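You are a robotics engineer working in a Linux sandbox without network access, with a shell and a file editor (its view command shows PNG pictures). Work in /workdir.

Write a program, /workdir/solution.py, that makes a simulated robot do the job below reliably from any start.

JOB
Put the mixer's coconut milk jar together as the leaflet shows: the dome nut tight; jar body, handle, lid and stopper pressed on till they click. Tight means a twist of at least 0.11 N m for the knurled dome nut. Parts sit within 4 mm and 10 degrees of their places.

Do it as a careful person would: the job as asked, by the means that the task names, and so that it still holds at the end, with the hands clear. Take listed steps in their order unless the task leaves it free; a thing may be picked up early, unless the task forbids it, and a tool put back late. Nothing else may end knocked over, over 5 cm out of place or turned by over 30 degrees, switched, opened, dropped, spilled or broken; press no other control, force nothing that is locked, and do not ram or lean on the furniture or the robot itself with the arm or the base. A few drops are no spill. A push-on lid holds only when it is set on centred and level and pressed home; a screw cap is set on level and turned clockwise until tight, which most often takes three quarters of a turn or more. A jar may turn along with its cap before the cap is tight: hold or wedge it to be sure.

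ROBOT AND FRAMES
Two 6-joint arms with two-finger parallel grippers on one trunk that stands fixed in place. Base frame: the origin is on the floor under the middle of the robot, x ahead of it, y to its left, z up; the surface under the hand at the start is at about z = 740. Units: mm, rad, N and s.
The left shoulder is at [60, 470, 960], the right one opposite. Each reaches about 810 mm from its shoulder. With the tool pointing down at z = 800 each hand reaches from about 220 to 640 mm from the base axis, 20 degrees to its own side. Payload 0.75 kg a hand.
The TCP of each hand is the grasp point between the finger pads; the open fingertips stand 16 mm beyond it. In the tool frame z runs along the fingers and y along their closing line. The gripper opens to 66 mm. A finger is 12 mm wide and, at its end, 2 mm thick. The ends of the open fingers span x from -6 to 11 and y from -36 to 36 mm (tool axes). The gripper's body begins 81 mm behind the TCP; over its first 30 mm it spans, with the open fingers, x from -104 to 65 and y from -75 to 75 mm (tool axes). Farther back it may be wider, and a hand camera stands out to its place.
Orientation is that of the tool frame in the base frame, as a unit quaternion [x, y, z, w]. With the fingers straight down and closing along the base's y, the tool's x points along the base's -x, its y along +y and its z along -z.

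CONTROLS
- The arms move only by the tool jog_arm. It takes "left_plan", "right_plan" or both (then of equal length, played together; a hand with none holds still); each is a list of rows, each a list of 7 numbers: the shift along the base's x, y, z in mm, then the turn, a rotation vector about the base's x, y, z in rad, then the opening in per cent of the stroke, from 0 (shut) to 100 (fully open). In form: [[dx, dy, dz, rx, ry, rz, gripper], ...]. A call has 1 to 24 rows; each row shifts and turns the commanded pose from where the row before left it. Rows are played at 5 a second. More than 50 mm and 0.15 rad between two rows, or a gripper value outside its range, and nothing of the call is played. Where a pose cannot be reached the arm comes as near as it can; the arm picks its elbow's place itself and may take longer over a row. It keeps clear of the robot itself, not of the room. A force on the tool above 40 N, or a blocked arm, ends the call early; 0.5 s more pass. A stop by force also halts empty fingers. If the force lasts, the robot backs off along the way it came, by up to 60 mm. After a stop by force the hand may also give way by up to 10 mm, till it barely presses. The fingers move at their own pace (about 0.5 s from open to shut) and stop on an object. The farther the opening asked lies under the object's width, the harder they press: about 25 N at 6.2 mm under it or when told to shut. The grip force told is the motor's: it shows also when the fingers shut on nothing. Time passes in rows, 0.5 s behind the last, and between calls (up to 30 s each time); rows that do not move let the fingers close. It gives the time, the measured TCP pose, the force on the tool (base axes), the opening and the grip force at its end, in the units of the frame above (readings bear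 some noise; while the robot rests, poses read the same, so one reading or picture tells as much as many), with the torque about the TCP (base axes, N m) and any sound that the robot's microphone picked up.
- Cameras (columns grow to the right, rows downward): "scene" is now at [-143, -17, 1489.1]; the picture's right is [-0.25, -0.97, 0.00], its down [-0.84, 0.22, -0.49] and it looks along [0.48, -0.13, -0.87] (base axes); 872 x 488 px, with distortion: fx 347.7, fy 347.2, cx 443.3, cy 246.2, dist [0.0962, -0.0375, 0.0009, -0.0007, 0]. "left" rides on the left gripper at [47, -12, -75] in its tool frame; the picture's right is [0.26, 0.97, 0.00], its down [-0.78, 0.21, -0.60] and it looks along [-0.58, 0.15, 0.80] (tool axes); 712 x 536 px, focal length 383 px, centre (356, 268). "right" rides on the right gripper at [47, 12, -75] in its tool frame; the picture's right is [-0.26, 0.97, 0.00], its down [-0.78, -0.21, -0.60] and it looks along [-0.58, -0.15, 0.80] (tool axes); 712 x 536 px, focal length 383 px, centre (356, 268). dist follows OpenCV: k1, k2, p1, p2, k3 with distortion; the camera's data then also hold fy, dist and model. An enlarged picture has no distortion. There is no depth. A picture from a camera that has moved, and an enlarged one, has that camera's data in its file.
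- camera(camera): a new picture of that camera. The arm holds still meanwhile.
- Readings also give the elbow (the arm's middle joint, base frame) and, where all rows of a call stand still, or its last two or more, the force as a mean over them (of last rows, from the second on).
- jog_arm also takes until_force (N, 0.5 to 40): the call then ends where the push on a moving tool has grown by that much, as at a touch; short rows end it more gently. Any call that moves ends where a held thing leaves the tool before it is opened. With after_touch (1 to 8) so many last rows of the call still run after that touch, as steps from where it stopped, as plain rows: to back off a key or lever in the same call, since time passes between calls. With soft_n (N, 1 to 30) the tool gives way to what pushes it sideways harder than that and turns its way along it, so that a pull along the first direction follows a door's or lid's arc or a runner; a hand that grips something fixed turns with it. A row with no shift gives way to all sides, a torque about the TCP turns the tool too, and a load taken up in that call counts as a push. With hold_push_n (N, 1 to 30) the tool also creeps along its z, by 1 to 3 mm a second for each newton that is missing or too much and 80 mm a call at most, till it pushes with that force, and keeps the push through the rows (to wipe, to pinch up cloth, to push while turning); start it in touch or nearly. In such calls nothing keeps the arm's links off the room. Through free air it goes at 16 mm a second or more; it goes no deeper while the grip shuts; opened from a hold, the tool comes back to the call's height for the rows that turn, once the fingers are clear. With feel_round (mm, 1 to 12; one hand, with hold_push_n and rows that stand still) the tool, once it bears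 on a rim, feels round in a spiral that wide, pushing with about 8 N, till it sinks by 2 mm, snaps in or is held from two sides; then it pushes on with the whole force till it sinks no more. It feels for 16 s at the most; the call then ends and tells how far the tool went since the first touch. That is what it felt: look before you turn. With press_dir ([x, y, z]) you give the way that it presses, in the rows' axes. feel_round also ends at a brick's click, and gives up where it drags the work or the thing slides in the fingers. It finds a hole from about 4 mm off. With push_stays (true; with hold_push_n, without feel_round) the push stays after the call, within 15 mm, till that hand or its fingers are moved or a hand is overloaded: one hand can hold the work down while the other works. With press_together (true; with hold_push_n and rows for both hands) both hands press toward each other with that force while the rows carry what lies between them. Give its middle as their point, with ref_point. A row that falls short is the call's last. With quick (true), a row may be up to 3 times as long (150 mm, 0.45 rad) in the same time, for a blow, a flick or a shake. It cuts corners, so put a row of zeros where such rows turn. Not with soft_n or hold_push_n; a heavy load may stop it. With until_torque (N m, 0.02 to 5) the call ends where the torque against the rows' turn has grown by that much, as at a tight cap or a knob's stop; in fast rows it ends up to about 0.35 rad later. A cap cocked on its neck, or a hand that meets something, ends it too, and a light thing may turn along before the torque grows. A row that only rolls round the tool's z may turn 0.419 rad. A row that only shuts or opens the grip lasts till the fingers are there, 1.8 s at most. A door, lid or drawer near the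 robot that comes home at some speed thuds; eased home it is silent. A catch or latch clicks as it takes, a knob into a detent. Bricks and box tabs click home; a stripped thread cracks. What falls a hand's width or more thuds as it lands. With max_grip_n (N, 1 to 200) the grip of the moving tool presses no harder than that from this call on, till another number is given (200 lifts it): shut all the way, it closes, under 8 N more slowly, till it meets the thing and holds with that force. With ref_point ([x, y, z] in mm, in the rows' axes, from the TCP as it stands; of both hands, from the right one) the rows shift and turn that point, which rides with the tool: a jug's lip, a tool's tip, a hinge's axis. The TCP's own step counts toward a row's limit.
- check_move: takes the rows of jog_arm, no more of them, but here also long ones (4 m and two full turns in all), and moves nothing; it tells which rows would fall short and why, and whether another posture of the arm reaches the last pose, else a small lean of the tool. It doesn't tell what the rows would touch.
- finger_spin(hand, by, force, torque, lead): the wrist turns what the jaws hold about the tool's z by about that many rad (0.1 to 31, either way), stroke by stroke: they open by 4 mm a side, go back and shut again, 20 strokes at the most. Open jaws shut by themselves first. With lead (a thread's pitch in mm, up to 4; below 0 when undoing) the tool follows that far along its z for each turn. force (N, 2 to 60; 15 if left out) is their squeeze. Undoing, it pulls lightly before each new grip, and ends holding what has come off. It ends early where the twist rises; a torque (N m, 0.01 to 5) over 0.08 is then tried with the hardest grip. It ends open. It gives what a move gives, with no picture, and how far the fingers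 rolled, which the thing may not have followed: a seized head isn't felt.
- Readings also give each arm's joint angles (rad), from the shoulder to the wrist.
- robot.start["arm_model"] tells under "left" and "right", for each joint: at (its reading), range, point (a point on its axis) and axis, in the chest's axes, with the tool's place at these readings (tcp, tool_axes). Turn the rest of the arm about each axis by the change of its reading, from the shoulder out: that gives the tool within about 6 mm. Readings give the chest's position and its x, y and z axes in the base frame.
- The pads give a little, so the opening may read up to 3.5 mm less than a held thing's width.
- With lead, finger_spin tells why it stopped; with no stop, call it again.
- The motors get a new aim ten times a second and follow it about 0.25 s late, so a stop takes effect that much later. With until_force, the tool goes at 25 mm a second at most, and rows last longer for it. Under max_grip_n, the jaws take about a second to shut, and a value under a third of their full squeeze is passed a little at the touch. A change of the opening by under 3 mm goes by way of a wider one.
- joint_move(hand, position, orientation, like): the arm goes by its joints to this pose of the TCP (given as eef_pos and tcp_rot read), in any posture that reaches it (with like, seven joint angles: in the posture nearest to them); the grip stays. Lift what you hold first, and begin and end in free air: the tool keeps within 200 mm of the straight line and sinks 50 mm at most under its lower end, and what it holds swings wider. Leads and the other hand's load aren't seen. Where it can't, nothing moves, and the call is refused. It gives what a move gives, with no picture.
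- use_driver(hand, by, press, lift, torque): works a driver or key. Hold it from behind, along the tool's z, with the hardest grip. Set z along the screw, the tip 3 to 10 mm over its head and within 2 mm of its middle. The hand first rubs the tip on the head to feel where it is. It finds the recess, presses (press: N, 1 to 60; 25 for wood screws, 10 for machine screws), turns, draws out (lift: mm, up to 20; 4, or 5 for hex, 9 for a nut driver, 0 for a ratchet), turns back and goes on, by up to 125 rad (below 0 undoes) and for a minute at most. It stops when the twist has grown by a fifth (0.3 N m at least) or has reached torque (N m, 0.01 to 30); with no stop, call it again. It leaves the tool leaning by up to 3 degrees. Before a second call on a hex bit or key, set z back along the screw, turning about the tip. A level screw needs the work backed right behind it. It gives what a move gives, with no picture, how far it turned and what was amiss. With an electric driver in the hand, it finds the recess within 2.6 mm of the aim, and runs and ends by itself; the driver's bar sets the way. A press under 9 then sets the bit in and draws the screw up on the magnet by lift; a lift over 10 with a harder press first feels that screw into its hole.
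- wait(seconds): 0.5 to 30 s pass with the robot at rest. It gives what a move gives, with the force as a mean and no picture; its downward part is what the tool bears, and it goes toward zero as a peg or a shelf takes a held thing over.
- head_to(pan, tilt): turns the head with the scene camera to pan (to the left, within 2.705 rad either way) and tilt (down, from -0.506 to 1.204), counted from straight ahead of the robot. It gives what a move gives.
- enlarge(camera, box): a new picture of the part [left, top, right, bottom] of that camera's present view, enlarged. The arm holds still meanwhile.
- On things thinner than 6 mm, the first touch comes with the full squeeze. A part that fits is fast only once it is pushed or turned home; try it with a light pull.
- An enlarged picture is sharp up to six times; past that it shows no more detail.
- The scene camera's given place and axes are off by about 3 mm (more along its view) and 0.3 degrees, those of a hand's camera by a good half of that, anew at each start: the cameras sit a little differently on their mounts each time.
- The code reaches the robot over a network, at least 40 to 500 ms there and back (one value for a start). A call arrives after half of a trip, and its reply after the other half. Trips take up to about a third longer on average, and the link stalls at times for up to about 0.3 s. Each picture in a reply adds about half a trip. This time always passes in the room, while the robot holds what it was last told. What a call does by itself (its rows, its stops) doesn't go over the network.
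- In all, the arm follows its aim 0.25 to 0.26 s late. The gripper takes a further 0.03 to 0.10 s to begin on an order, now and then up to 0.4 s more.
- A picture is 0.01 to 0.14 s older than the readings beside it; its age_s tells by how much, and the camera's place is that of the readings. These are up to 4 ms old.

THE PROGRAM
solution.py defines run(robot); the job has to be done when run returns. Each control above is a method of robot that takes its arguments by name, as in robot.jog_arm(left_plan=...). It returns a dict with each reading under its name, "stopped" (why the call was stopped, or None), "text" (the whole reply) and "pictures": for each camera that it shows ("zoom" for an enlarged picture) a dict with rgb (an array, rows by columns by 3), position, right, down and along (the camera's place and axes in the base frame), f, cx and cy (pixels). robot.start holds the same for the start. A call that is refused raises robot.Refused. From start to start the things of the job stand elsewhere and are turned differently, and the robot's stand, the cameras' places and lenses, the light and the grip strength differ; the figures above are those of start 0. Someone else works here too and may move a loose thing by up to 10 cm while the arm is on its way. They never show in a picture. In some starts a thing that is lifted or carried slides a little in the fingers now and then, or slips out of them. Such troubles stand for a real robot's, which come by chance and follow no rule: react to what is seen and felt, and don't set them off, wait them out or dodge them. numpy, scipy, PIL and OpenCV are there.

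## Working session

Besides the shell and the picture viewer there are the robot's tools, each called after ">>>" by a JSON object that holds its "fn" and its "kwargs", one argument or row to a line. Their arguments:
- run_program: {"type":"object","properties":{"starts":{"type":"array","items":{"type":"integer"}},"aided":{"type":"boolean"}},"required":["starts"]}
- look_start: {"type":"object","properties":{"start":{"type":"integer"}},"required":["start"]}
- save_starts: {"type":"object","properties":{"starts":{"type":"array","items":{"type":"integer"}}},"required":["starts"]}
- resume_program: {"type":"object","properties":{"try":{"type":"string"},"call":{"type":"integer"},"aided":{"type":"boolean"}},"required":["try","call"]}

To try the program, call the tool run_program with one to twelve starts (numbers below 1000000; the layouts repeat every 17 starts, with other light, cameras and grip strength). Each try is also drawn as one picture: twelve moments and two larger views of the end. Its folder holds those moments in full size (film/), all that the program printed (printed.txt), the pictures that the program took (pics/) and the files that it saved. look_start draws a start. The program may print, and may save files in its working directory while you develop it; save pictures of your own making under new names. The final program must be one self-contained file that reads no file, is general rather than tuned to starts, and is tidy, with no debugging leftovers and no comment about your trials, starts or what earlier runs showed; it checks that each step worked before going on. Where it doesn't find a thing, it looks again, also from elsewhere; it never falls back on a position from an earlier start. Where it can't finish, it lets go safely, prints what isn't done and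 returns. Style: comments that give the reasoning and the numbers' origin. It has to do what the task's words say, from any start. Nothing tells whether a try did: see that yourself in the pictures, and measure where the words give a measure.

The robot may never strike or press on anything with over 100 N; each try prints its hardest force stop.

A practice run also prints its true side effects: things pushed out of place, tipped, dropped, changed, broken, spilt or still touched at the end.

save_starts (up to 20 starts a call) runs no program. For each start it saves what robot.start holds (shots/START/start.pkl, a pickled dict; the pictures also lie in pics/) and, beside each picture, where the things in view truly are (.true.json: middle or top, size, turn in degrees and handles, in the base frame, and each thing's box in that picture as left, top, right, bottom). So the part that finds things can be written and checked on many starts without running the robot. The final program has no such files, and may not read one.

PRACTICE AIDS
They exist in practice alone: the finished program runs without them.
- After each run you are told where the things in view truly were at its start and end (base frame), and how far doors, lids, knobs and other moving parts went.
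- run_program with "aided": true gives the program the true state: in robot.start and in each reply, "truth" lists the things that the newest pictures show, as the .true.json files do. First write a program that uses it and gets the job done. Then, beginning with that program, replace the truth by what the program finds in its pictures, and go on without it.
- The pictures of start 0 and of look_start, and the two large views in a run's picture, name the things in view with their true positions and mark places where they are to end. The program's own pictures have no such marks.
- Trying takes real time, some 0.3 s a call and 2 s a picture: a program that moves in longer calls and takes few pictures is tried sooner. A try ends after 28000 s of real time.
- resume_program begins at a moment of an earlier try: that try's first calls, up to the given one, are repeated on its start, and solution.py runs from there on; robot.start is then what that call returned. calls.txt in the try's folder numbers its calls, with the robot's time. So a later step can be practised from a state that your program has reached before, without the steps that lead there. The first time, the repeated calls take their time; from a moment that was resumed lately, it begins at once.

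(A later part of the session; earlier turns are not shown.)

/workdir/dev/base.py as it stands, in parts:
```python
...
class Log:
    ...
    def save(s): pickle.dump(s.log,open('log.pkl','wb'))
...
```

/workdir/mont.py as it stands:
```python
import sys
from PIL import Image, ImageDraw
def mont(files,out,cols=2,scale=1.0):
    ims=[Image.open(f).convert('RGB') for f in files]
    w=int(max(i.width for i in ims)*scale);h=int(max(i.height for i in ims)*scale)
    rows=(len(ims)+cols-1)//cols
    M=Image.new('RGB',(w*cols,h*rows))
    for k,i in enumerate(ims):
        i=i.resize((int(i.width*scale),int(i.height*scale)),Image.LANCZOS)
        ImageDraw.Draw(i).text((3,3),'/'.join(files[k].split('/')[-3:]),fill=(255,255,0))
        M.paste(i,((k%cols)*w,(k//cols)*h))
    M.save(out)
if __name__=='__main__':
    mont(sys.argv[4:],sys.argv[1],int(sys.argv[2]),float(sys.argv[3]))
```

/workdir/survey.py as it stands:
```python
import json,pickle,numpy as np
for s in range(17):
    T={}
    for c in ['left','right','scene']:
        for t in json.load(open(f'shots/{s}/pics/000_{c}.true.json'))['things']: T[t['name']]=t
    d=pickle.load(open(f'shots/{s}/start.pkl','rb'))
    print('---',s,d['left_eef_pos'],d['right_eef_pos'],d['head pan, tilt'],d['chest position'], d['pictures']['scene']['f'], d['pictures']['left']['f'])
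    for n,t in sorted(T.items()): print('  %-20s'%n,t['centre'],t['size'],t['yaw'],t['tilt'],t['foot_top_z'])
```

>>> {"fn": "run_program", "kwargs": {
  "starts": [0],
  "aided": true
}}

```text
start 0: the program ran to its end; ended at 123 s after 106 calls; force stops 0; side effects: none; picture: runs/006_start0/film.png
truly, at the start (base frame, mm): jar foot middle [456.0, -72.0, 779.0], turned -103.0 degrees; black seal bush middle [328.0, -251.0, 763.0], turned -86.0 degrees; four-armed beater middle [338.0, -380.0, 763.0], turned -86.0 degrees; brass spacer middle [393.0, -246.0, 763.0], turned -86.0 degrees; two-armed beater middle [417.0, -375.0, 763.0], turned -86.0 degrees; red gasket middle [503.0, -367.0, 756.0], turned -108.0 degrees; filter sleeve middle [534.0, 298.0, 801.0], turned 103.0 degrees; knurled dome nut middle [282.0, -247.0, 762.0], turned -24.0 degrees; jar body middle [520.0, 153.0, 804.0], turned -97.0 degrees; jar handle middle [355.0, -30.0, 755.0], turned -164.0 degrees; milk jar lid middle [392.0, 292.0, 767.0], turned -97.0 degrees; white stopper middle [474.0, -250.0, 768.0], turned -171.0 degrees; beater parts board middle [433.0, -318.0, 753.0], turned -86.0 degrees; jar parts board middle [458.0, 217.0, 788.0], turned -97.0 degrees
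truly, at the end (base frame, mm): jar foot middle [456.0, -72.0, 779.0], turned -103.0 degrees; black seal bush middle [328.0, -251.0, 763.0], turned -86.0 degrees; four-armed beater middle [338.0, -380.0, 763.0], turned -86.0 degrees; brass spacer middle [393.0, -246.0, 763.0], turned -86.0 degrees; two-armed beater middle [417.0, -375.0, 763.0], turned -86.0 degrees; red gasket middle [503.0, -367.0, 756.0], turned -108.0 degrees; filter sleeve middle [534.0, 298.0, 801.0], turned 103.0 degrees; knurled dome nut middle [282.0, -247.0, 762.0], turned -24.0 degrees; jar body middle [520.0, 153.0, 804.0], turned -97.0 degrees; jar handle middle [355.0, -30.0, 755.0], turned -164.0 degrees; milk jar lid middle [392.0, 292.0, 767.0], turned -97.0 degrees; white stopper middle [474.0, -250.0, 768.0], turned -171.0 degrees; jar parts board middle [458.0, 217.0, 788.0], turned -97.0 degrees; beater parts board middle [433.0, -318.0, 753.0], turned -86.0 degrees
5 right [456. -72. 794.] 45 -25 [437.75 -71.12 893.01] [404.5 -88.8 957.1]
8 right [456. -72. 799.] 45 0 [432.33 -86.04 841.56] [427.7 -89.9 832.7]
13 right [456. -72. 784.] 70 35 [ 411.86 -153.72  822.86] [ 413.6 -156.9  832.8]
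18 right [ 474. -250.  768.] 30 -20 [ 461.5  -249.36  817.11] [ 463.  -248.6  823.3]
23 right [ 474. -250.  768.] 70 38 [ 447.   -300.33  788.49] [ 447.7 -302.2  797.2]
28 right [ 503. -367.  756.] 0 -20 [ 486.28 -356.16  834.18] [ 488.4 -356.5  838. ]
33 right [ 417. -375.  763.] 0 -20 [ 408.57 -369.53  802.42] [ 407.5 -370.1  811.9]
38 right [ 338. -380.  763.] 0 -20 [ 329.57 -374.53  802.42] [ 327.2 -373.7  808. ]
41 right [ 338. -380.  763.] 30 25 [ 305.96 -392.19  784.91] [ 306.5 -389.4  784.8]
46 right [ 393. -246.  763.] 30 -20 [ 384.2  -245.55  797.57] [ 388.6 -244.5  805.4]
51 right [ 393. -246.  763.] 40 25 [ 363.57 -263.56  784.91] [ 363.  -263.2  792.7]
56 right [ 328. -251.  763.] 30 -20 [ 319.2  -250.55  797.57] [ 322.  -248.3  802.3]
61 right [ 282. -247.  762.] 30 -20 [ 273.2  -246.55  796.57] [ 273.  -247.7  803.1]
66 right [ 282. -247.  762.] 60 35 [ 252.98 -283.65  781.56] [ 254.7 -284.4  814. ]
71 right [355. -30. 755.] 60 -20 [337.25 -39.06 833.18] [339.5 -39.4 837.4]
76 right [355. -30. 755.] 90 25 [344.16 -97.11 798.46] [343.4 -98.3 810.5]
82 left [392. 292. 767.] -20 -20 [365.36 285.87 874.25] [368.7 283.6 879.1]
87 left [392. 292. 767.] -20 35 [301.03 310.72 805.86] [300.9 308.  810.6]
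92 left [534. 298. 841.] -20 -20 [516.99 294.09 909.49] [515.5 292.4 903.2]
97 left [520. 153. 844.] -35 -15 [485.09 159.29 948.84] [486.8 162.1 952. ]
101 left [512.  93. 834.] -35 0 [471.01 108.47 901.75] [468.2 109.2 899.3]
106 left [355. -30. 755.] -60 10 [278.47  56.69 880.54] [278.1  57.5 893.7]
```

```bash
cd /workdir; d=$(ls -d runs/* | tail -1); echo $d; cd $d/pics; z=($(ls *zoom.png)); python3 /workdir/mont.py /workdir/pics/a.png 3 0.9 ${z[@]:0:9};  python3 /workdir/mont.py /workdir/pics/b.png 3 0.9 ${z[@]:9:7}; python3 /workdir/mont.py /workdir/pics/c.png 3 0.9 ${z[@]:16:6}
```

```text
runs/006_start0
```

View /workdir/pics/a.png

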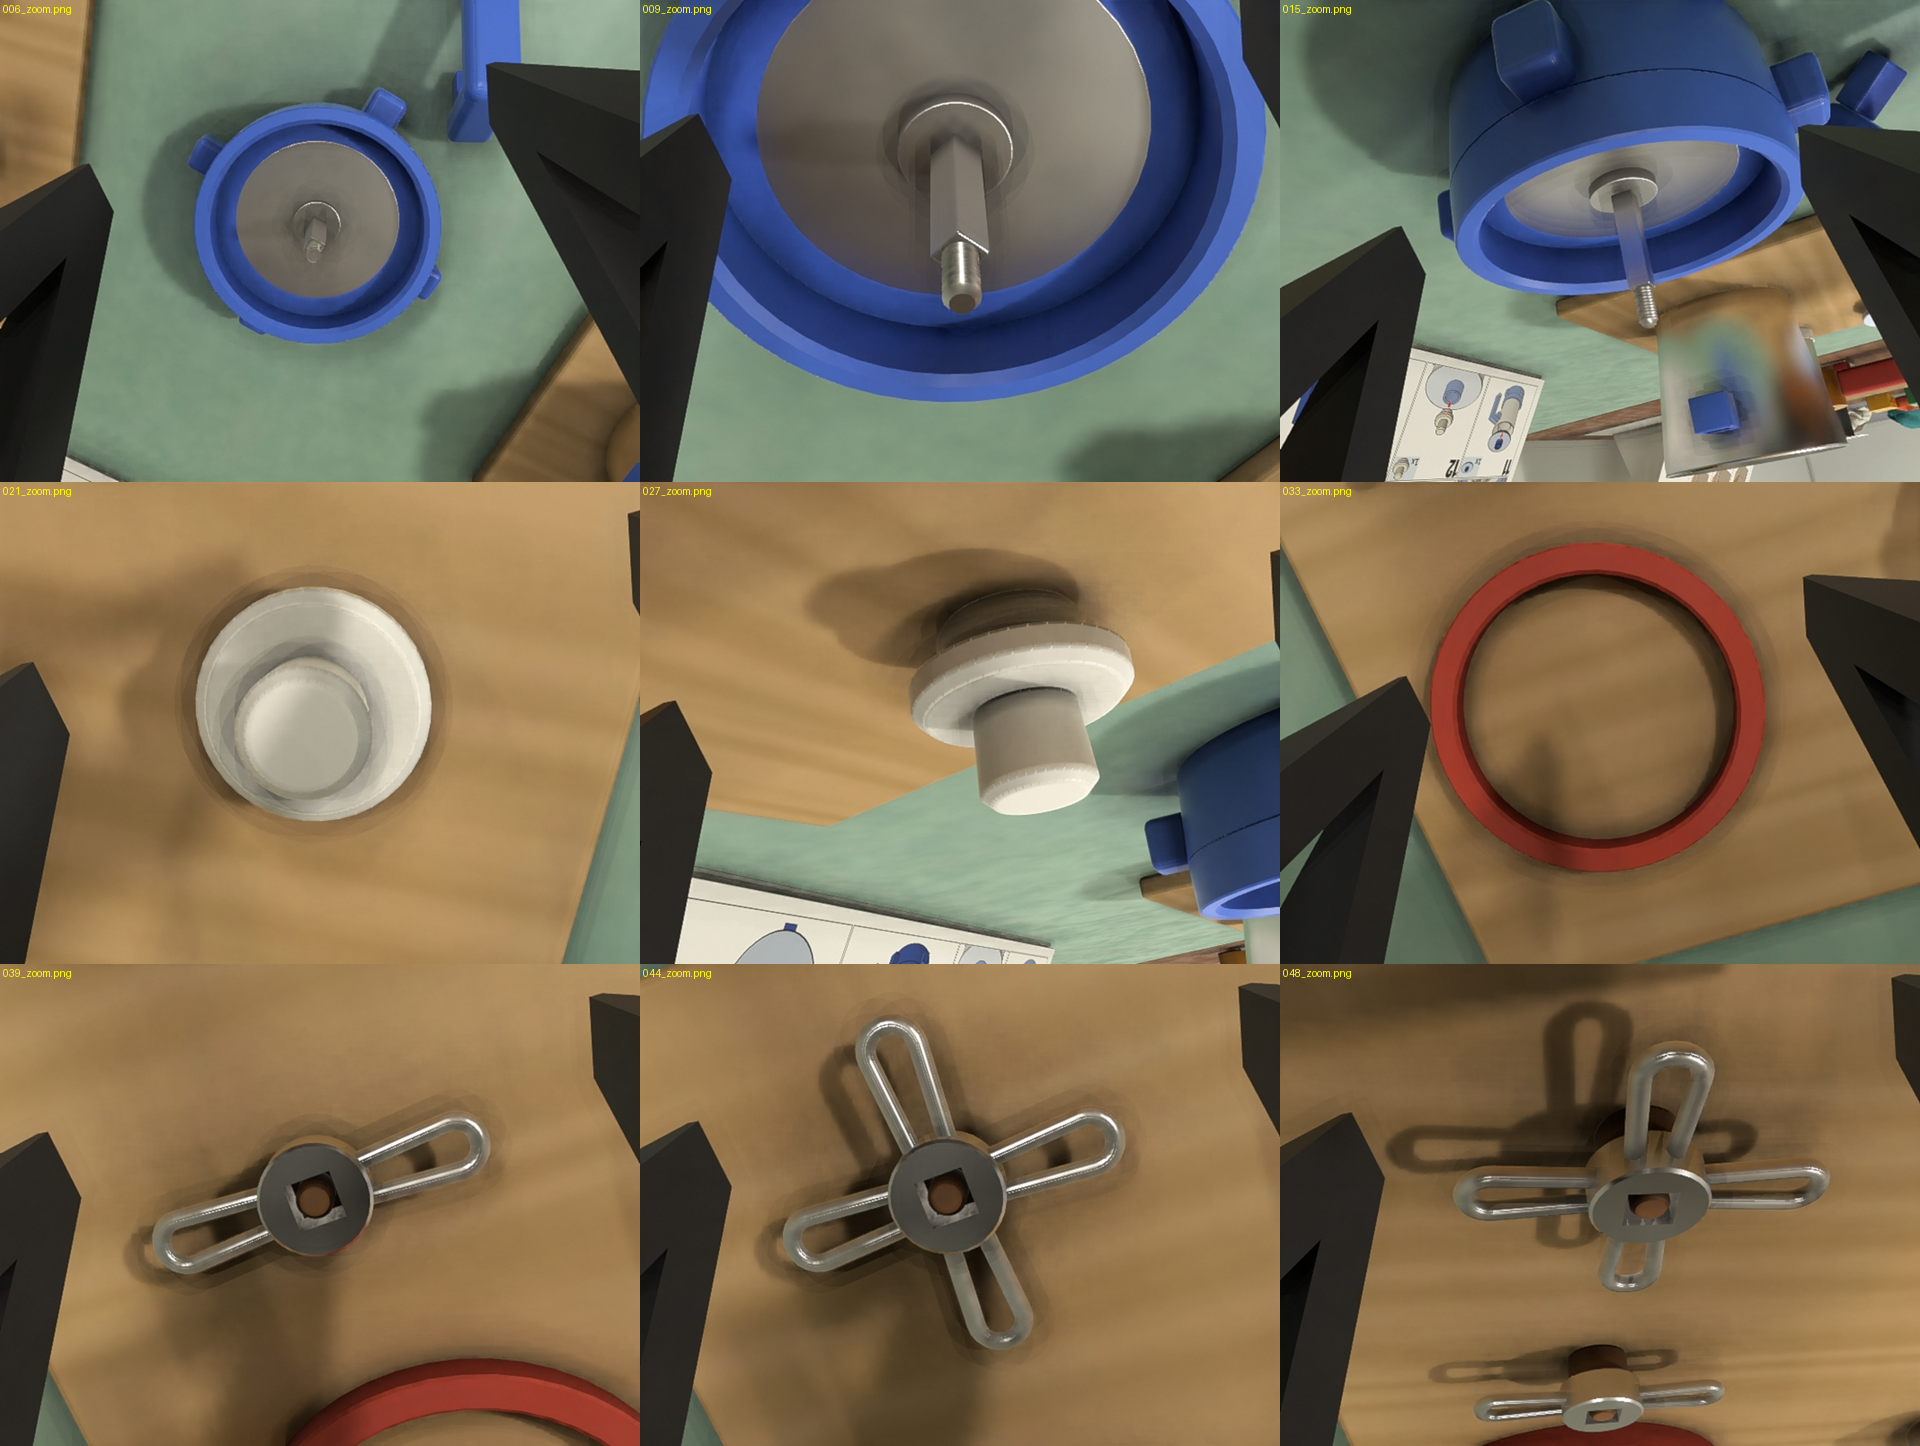

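View /workdir/pics/b.png

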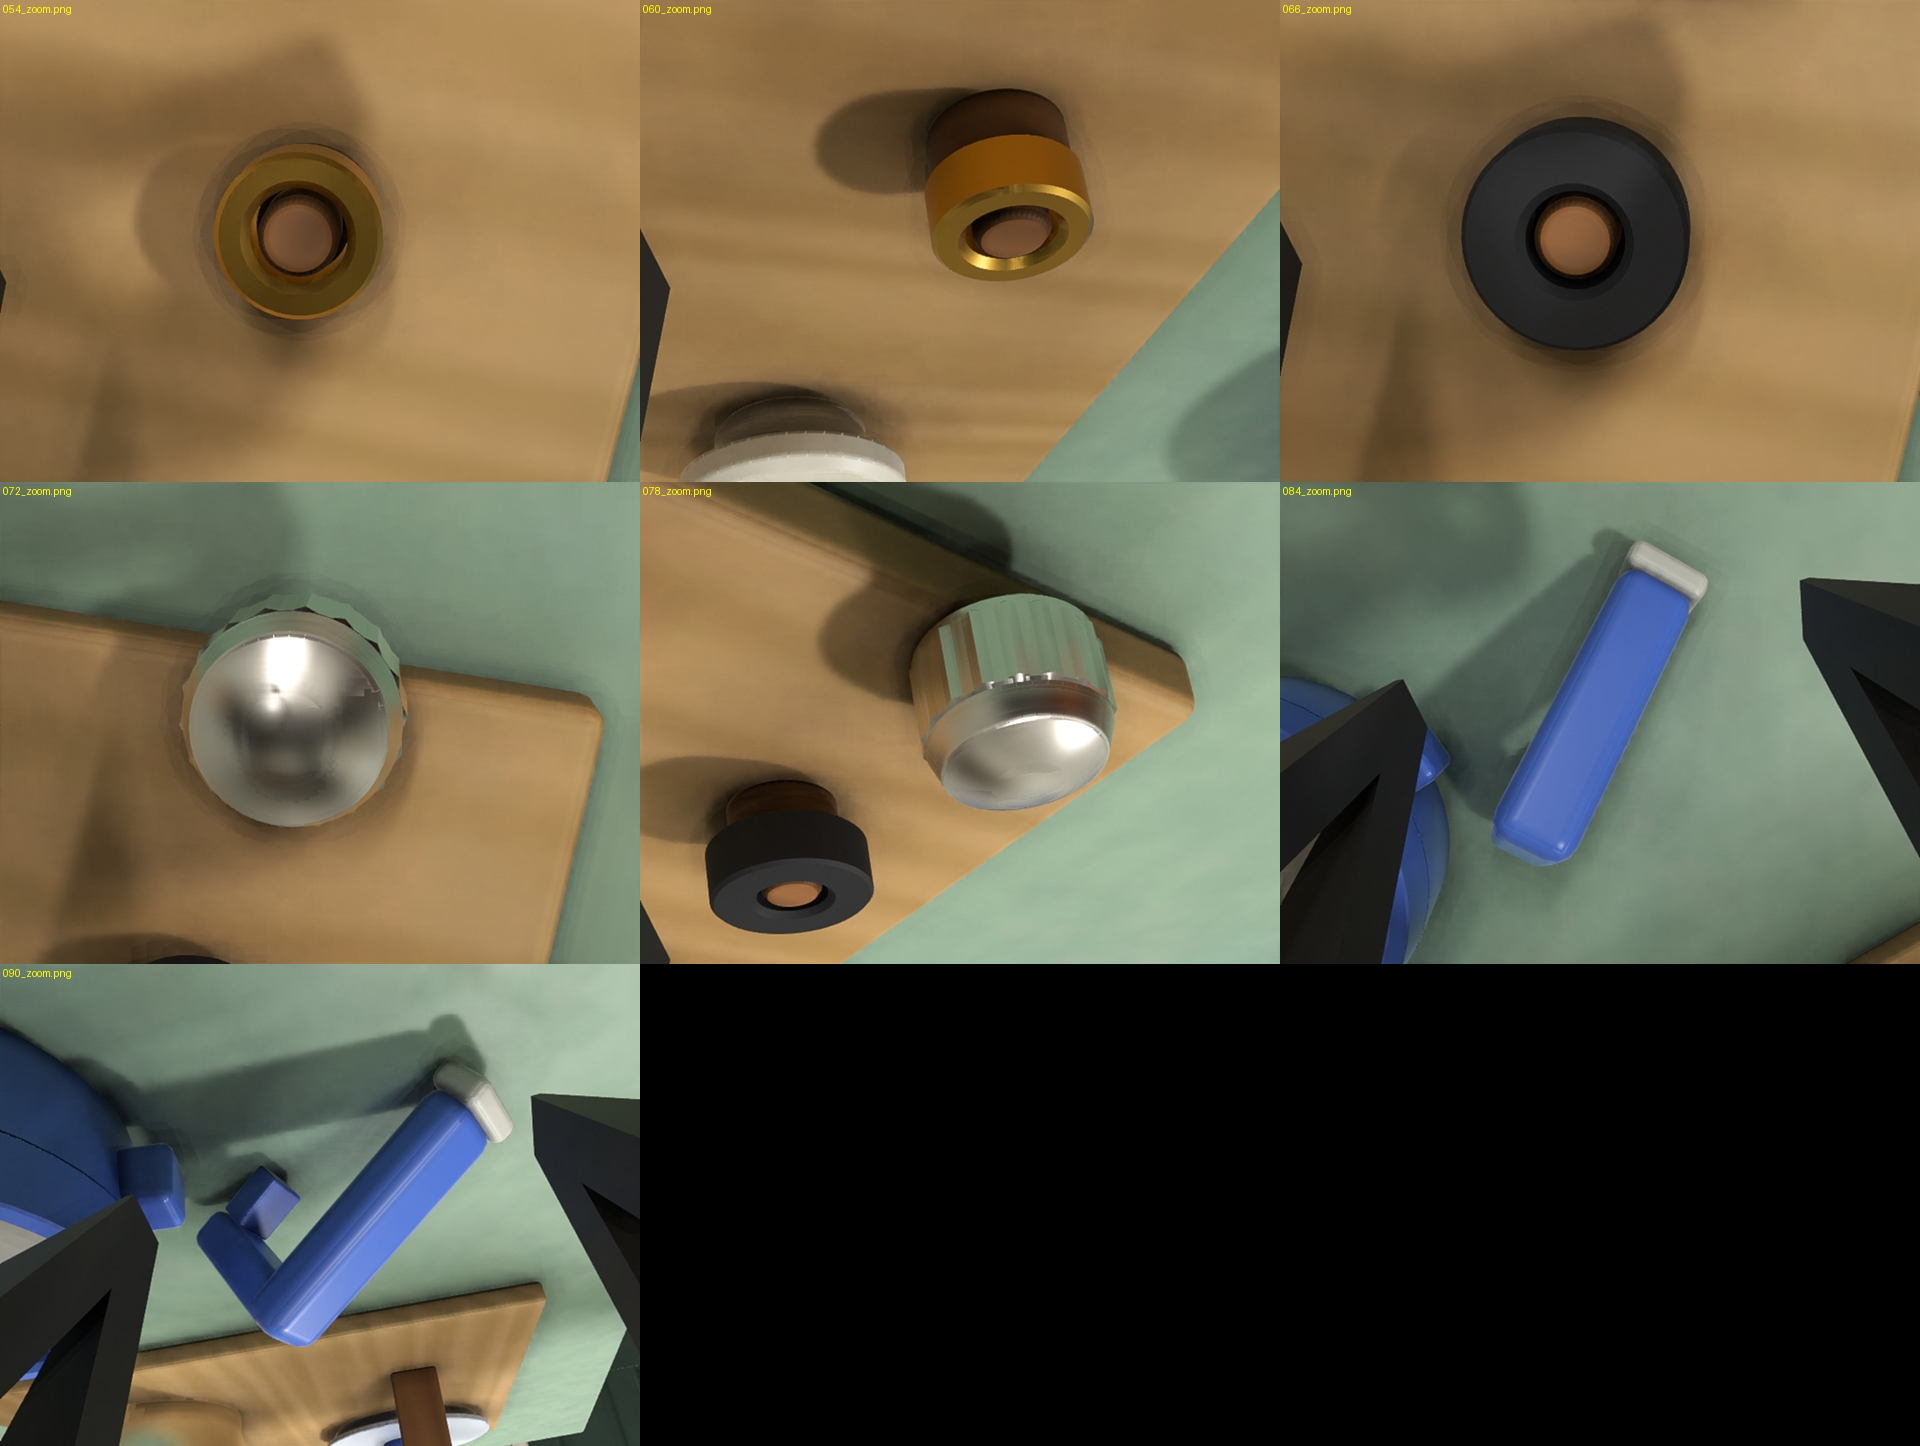

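View /workdir/pics/c.png

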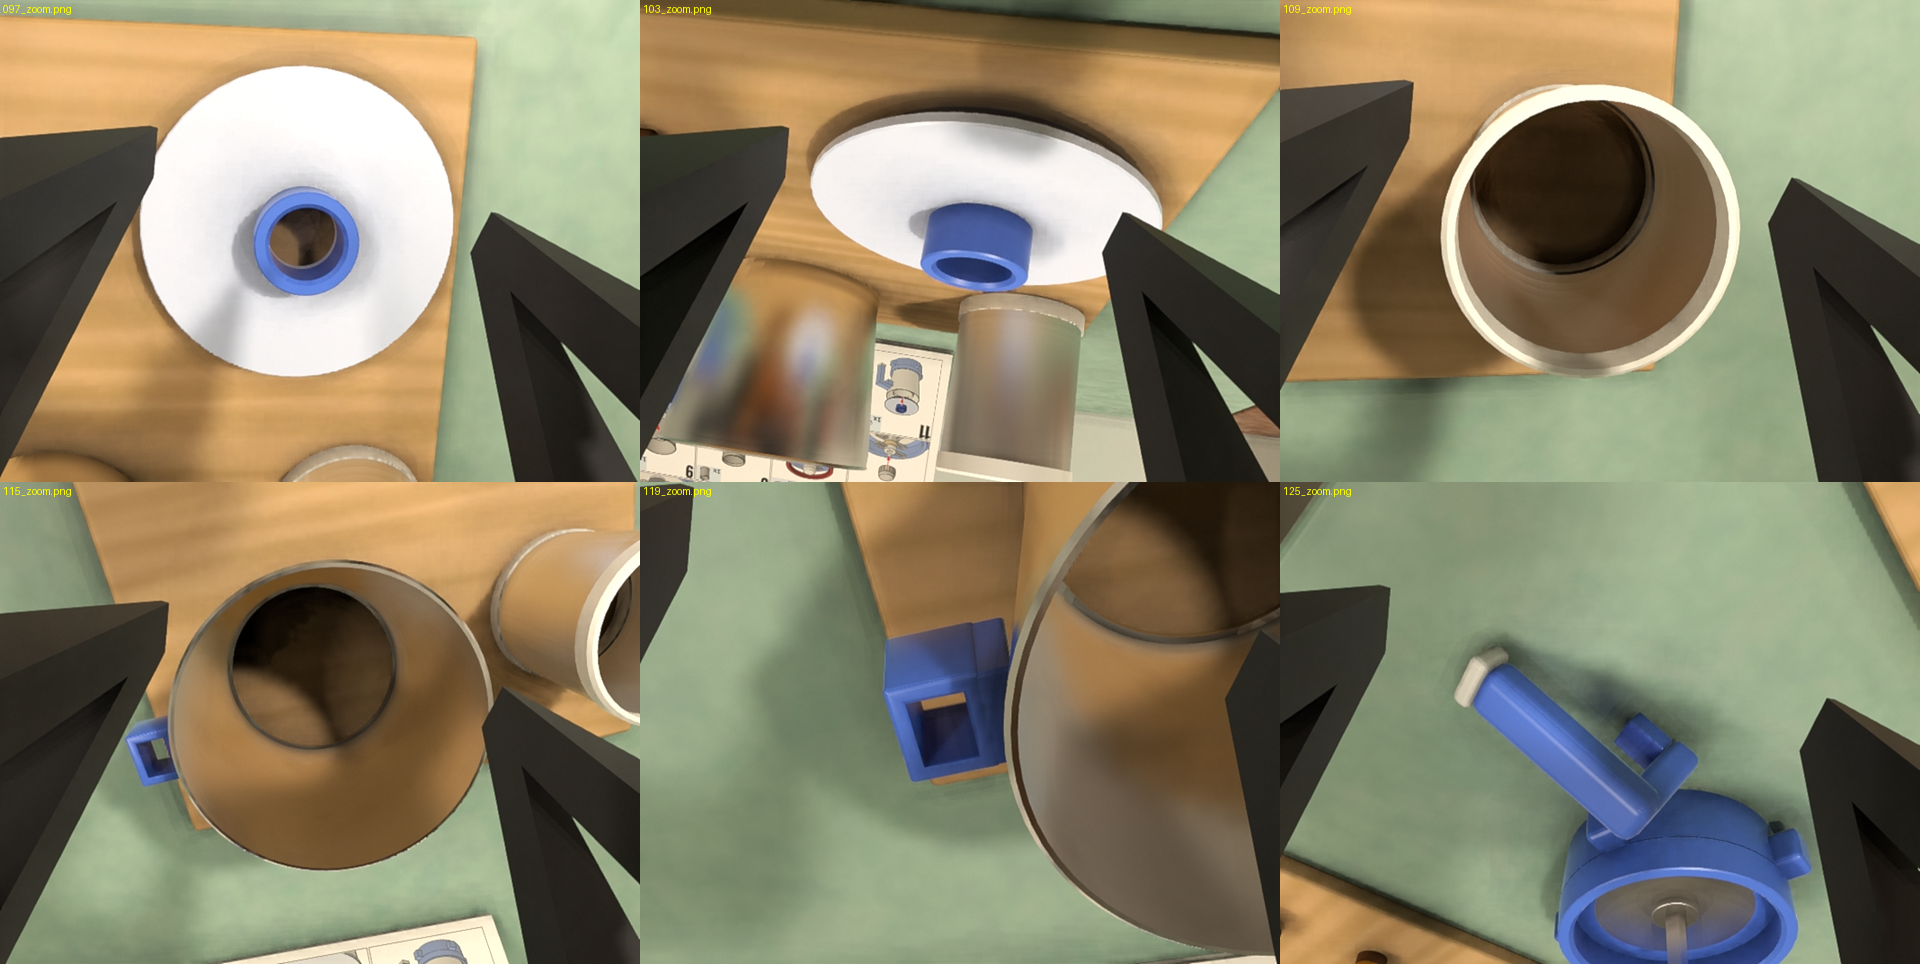

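```bash
cd /workdir
cd dev; cat > kin0.py <<'E'
import pickle,numpy as np
from scipy.spatial.transform import Rotation as Rot
from scipy.optimize import least_squares
def fk(h,q,P):
    s=1 if h=='right' else -1
    R=Rot.from_euler('z',s*q[0]); p=np.array([P[0],-s*P[1],P[2]])
    R=R*Rot.from_euler('y',q[1]); p=p+R.apply([P[3],0,P[4]])
    R=R*Rot.from_euler('y',q[2]); p=p+R.apply([0,0,P[5]])
    R=R*Rot.from_euler('z',s*q[3])*Rot.from_euler('y',q[4])*Rot.from_euler('z',s*q[5])
    return p+R.apply([0,0,P[6]]),R
D=[]
for f in ['005','006']:
  for n,k,r in pickle.load(open(f'../runs/{f}_start0/log.pkl','rb')):
    if 'left_eef_pos' in r:
        for h in('left','right'): D.append((h,np.array(r[h+'_joint angles'])[[0,1,3,4,5,6]],np.array(r[h+'_eef_pos']),Rot.from_quat(r[h+'_tcp_rot'])))
res=lambda P:np.concatenate([fk(h,q,P)[0]-p for h,q,p,R in D])
o=least_squares(res,[60,470,960,60,300,300,200.]);print(o.x,o.fun.std())
E=np.array([np.degrees((fk(h,q,o.x)[1].inv()*R).as_rotvec()) for h,q,p,R in D]);print(E.mean(0),E.std(0))
print(np.unique(np.round(np.diff(np.unique([d[1][4] for d in D])),3)))
E
python3 kin0.py; cat ../runs/006_start0/pics/005_right.json;  cat ../runs/006_start0/pics/006_zoom.json; python3 -c "
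import pickle
L=pickle.load(open('../runs/006_start0/log.pkl','rb'))
for n,k,r in L[3:8]: print(n,k if n!='jog_arm' else '',{a:b for a,b in r.items() if a not in('truth','pictures')} if n!='jog_arm' else r['text'][-400:])
"
```

```text
[ 59.99092794 469.9761388  959.93436171  59.53592403 300.11185305
 300.0225447  199.7978792 ] 0.25864001012344406
[-0.01076989 -0.03481117  0.01364992] [0.05677981 0.06894638 0.06300428]
[0.001 0.002 0.003 0.004 0.005 0.006 0.007 0.008 0.009 0.01  0.011 0.012
 0.014 0.016 0.017 0.019 0.021 0.023 0.024 0.026 0.028 0.031 0.034 0.035
 0.037 0.038 0.039 0.041 0.042 0.044 0.047 0.054 0.057 0.066 0.082 0.095
 0.096 0.103 0.109 0.168 0.218]
{"position": [377.6, -86.0, 1044.2], "right": [-0.3064, 0.9463, -0.1037], "down": [0.8882, 0.3234, 0.3264], "along": [0.3424, 0.0079, -0.9395], "f": 382.6, "cx": 356.0, "cy": 268.0, "age_s": 0.041}{"position": [377.6, -86.0, 1044.2], "right": [-0.3064, 0.9463, -0.1038], "down": [0.8882, 0.3234, 0.3263], "along": [0.3423, 0.0078, -0.9395], "f": 682.6, "cx": 317.6, "cy": 287.6, "age_s": 0.035}jog_arm   0.068, 2.152, 0.284]
right_elbow: [255.8, -261.9, 1069.4]
right hand out of reach, approached as far as the arm can: row 1 (row 1: joint 5 at its end (1 is at the shoulder); short by 23.0 mm and 0.07 rad)
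right joints allow a turn about the tool's z of: [2.793, -3.316]
chest position: [0.0, 0.1, 959.9]
chest axes: [[1.0, 0.0, 0.0], [0.0, 1.0, 0.0], [0.0, 0.0, 1.0]]
head pan, tilt: [-0.258, 1.054]
camera {'camera': 'right'} {'stopped': None, 'text': 'taken', 'taken': ''}
enlarge {'camera': 'right', 'box': [178, 107, 577, 407]} {'stopped': None, 'text': '1.78 times; it has an f, cx and cy of its own', '1.78 times; it has an f, cx and cy of its own': ''}
jog_arm  , 7.0, -2.6]
right_wrist_torque: [-0.01, 0.04, -0.07]
right_grip_width: 66.2
right_gripper_force: 0.1
right_joint angles: [0.799, 0.773, 0.0, 1.14, 0.007, 1.258, 0.007]
right_elbow: [234.2, -291.9, 1134.2]
right joints allow a turn about the tool's z of: [2.967, -2.967]
chest position: [0.0, 0.1, 959.9]
chest axes: [[1.0, 0.0, 0.0], [0.0, 1.0, 0.0], [0.0, 0.0, 1.0]]
head pan, tilt: [-0.258, 1.054]
camera {'camera': 'right'} {'stopped': None, 'text': 'taken', 'taken': ''}
```

```bash
cd /workdir/dev; python3 - <<'E'
import cv2,numpy as np
def px(f,pts):
    im=cv2.GaussianBlur(cv2.imread(f'../runs/006_start0/pics/{f}_zoom.png')[:,:,::-1].astype(np.float32),(0,0),2)
    for n,(x,y) in pts.items():
        c=im[int(y/.9),int(x/.9)]; l=np.log(c+10); print(f,n,c.round(),np.round([l.mean(),l[0]-l[1],l[2]-l[1]],2))
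px('006',{'green':(250,420),'blue':(320,335),'bluedark':(220,220),'plate':(270,220),'wood':(30,80),'finger':(60,260),'shadow':(170,220)})
px('021',{'white':(300,250),'wood':(500,350),'flange':(400,200)})
px('033',{'red':(320,75),'wood':(320,200)})
px('054',{'brass':(300,165),'wood':(500,350),'peg':(300,238)})
px('066',{'black':(300,150),'peg':(300,238)})
px('039',{'hub':(300,195)})
px('097',{'lid':(300,120),'blue':(305,290),'wood':(100,100),'green':(560,100)})
px('109',{'rim':(453,220)})
E
python3 -c "
from PIL import Image
a=Image.open('../runs/006_start0/pics/015_zoom.png').rotate(180).resize((1424,1072),Image.LANCZOS); a.save('../pics/a.png')"; ls ../runs/006_start0/pics | grep -v json | tr '\n' ' '
```

```text
006 green [131. 151. 127.] [ 4.98 -0.13 -0.17]
006 blue [ 72. 102. 185.] [ 4.8  -0.31  0.55]
006 bluedark [ 34.  51. 101.] [ 4.2  -0.33  0.6 ]
006 plate [109. 103.  91.] [ 4.71  0.05 -0.11]
006 wood [167. 132.  86.] [ 4.9   0.22 -0.39]
006 finger [30. 31. 30.] [ 3.69 -0.02 -0.03]
006 shadow [83. 97. 86.] [ 4.59 -0.14 -0.11]
021 white [175. 169. 151.] [ 5.16  0.03 -0.1 ]
021 wood [179. 144.  94.] [ 4.97  0.21 -0.39]
021 flange [220. 214. 194.] [ 5.39  0.03 -0.09]
033 red [151.  60.  47.] [ 4.46  0.84 -0.21]
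033 wood [148. 116.  75.] [ 4.78  0.23 -0.39]
054 brass [106.  79.  27.] [ 4.29  0.27 -0.87]
054 wood [182. 146. 100.] [ 5.    0.21 -0.35]
054 peg [105.  73.  48.] [ 4.41  0.33 -0.37]
066 black [46. 45. 45.] [ 4.02  0.01 -0.  ]
066 peg [140.  95.  61.] [ 4.64  0.35 -0.4 ]
039 hub [79. 76. 68.] [ 4.44  0.03 -0.1 ]
097 lid [255. 255. 255.] [ 5.58  0.   -0.  ]
097 blue [102. 137. 227.] [ 5.06 -0.28  0.47]
097 wood [235. 182. 116.] [ 5.2   0.24 -0.42]
097 green [197. 214. 177.] [ 5.33 -0.08 -0.18]
109 rim [253. 253. 230.] [ 5.54  0.   -0.09]
000_left.png 000_right.png 000_scene.png 005_right.png 006_zoom.png 008_right.png 009_zoom.png 014_right.png 015_zoom.png 020_right.png 021_zoom.png 026_right.png 027_zoom.png 032_right.png 033_zoom.png 038_right.png 039_zoom.png 043_right.png 044_zoom.png 047_right.png 048_zoom.png 053_right.png 054_zoom.png 059_right.png 060_zoom.png 065_right.png 066_zoom.png 071_right.png 072_zoom.png 077_right.png 078_zoom.png 083_right.png 084_zoom.png 089_right.png 090_zoom.png 096_left.png 097_zoom.png 102_left.png 103_zoom.png 108_left.png 109_zoom.png 114_left.png 115_zoom.png 118_left.png 119_zoom.png 124_left.png 125_zoom.png 
```

View /workdir/runs/006_start0/pics/008_right.png

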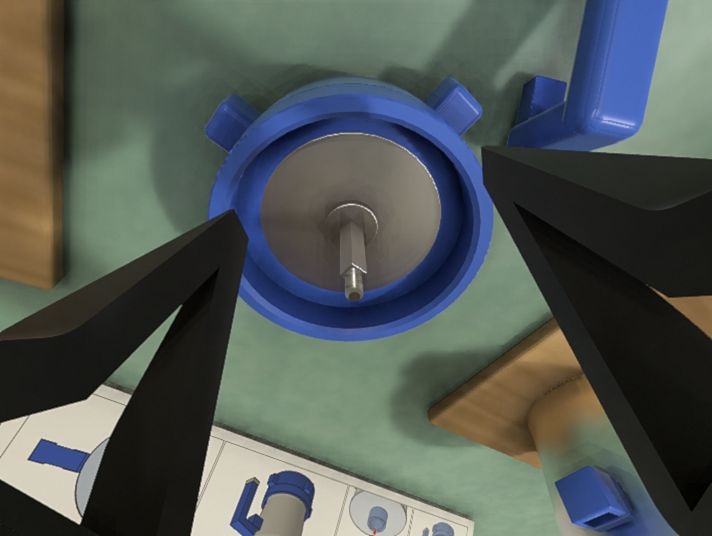

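```bash
cd /workdir/dev; python3 - <<'E'
import pickle,numpy as np,json
from scipy.spatial.transform import Rotation as Rot
np.set_printoptions(precision=4,suppress=True)
for h in ['right','left']:
  A=[];
  for s in range(17):
    d=pickle.load(open(f'../shots/{s}/start.pkl','rb')); p=d['pictures'][h]
    R=Rot.from_quat(d[h+'_tcp_rot']).as_matrix(); t=np.array(d[h+'_eef_pos'])
    A.append(np.c_[R.T@np.c_[p['right'],p['down'],p['along']],R.T@(p['position']-t)])
  A=np.array(A);print(A.mean(0),A.std(0))
  if h=='right': M=A.mean(0)
def bp(u,v,y):
    d=M[:,:3]@[(u-356)/382.6,(v-268)/382.6,1]; s=(y-M[1,3])/d[1]; return M[:,3]+s*d
for u,v in [(233,209),(248,238),(193,536),(218,268),(100,385),(0,338),(115,536),(0,425),(185,305)]: print(u,v,bp(u,v,-33))
for u,v in [(482,147),(484,180),(680,536),(515,205),(660,208),(712,160),(712,190),(650,288),(692,510)]: print(u,v,bp(u,v,33))
E
```

```text
[[ -0.2563  -0.7758  -0.5766  47.0739]
 [  0.9666  -0.2059  -0.1526  12.3391]
 [ -0.0004  -0.5964   0.8027 -76.7888]] [[0.0011 0.0007 0.0007 1.0322]
 [0.0003 0.0012 0.0014 1.4925]
 [0.0015 0.0007 0.0005 0.2814]]
[[  0.2564  -0.7759  -0.5764  47.1782]
 [  0.9666   0.206    0.1526 -12.497 ]
 [  0.0003  -0.5963   0.8028 -75.039 ]] [[0.0009 0.0005 0.0006 0.3751]
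 [0.0002 0.001  0.0014 0.4661]
 [0.0014 0.0008 0.0006 0.1498]]
233 209 [  7.7233 -33.      17.2162]
248 238 [ -2.0472 -33.      17.326 ]
193 536 [-17.6016 -33.     -52.1514]
218 268 [  3.2786 -33.      -4.1661]
100 385 [ 13.3003 -33.     -44.1612]
0 338 [ 27.0997 -33.     -47.9162]
115 536 [ -0.9132 -33.     -57.5084]
0 425 [ 20.8848 -33.     -54.5164]
185 305 [  6.7925 -33.     -20.8985]
482 147 [ 9.8832 33.     11.9016]
484 180 [ 1.254  33.     12.1959]
680 536 [ -5.8699  33.     -61.56  ]
515 205 [  6.538   33.     -11.0424]
660 208 [ 26.069   33.     -48.2134]
712 160 [ 31.7752  33.     -51.8749]
712 190 [ 29.8688  33.     -52.5898]
650 288 [ 18.0473  33.     -49.2905]
692 510 [ -0.0949  33.     -61.2732]
```

```bash
cd /workdir/dev; python3 - <<'E'
import pickle,numpy as np,json,cv2
from scipy.spatial.transform import Rotation as Rot
np.set_printoptions(precision=2,suppress=True,linewidth=200)
tiles=[]
for s in range(17):
  row=[];col=[]
  for h in ['right','left']:
    d=pickle.load(open(f'../shots/{s}/start.pkl','rb')); p=d['pictures'][h]
    R=Rot.from_quat(d[h+'_tcp_rot']).as_matrix(); t=np.array(d[h+'_eef_pos'])
    row.append(R.T@(p['position']-t)); row.append(d[h+'_grip_width'])
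    for (x,y) in ([(210,190),(460,130)] if h=='right' else [(200,130),(450,190)]):
        c=cv2.resize(p['rgb'][y:y+60,x:x+50],None,fx=2,fy=2); c[::20,::4]=255;c[::4,::20]=255
        col.append(c)
  tiles.append(np.vstack(col))
  print(s,*row)
cv2.imwrite('../pics/a.png',np.hstack(tiles)[:,:,::-1])
E
```

```text
0 [ 48.29  14.05 -76.96] 66.2 [ 47.52 -11.8  -74.78] 66.1
1 [ 46.4   14.58 -77.43] 66.2 [ 46.65 -11.78 -74.89] 65.8
2 [ 46.43  14.41 -76.92] 66.0 [ 46.9  -12.13 -75.08] 66.0
3 [ 46.82  13.7  -76.71] 66.1 [ 46.88 -12.17 -75.11] 65.9
4 [ 45.9   12.96 -76.39] 66.2 [ 46.85 -12.68 -75.11] 66.3
5 [ 47.21  10.32 -76.71] 66.3 [ 47.5  -13.13 -74.99] 66.1
6 [ 47.12  10.83 -76.64] 66.0 [ 47.17 -12.93 -74.85] 66.1
7 [ 45.58  12.6  -76.66] 66.0 [ 46.65 -12.63 -75.08] 66.0
8 [ 45.87  13.55 -76.88] 65.7 [ 46.56 -12.02 -75.29] 65.8
9 [ 46.71  10.69 -76.96] 66.2 [ 47.45 -12.99 -74.87] 66.3
10 [ 45.98  11.92 -76.2 ] 65.9 [ 47.05 -12.78 -75.13] 66.3
11 [ 48.27  14.21 -76.93] 65.9 [ 47.3  -11.78 -75.18] 66.0
12 [ 49.17  12.26 -76.72] 65.8 [ 47.67 -12.28 -75.08] 65.9
13 [ 48.64  11.72 -76.86] 65.9 [ 47.75 -12.48 -75.09] 66.0
14 [ 46.6   10.5  -77.22] 65.8 [ 47.05 -13.18 -74.83] 66.0
15 [ 47.89  11.01 -76.7 ] 66.1 [ 47.52 -12.89 -75.  ] 66.2
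16 [ 47.39  10.46 -76.53] 66.2 [ 47.55 -12.78 -75.3 ] 65.9
```

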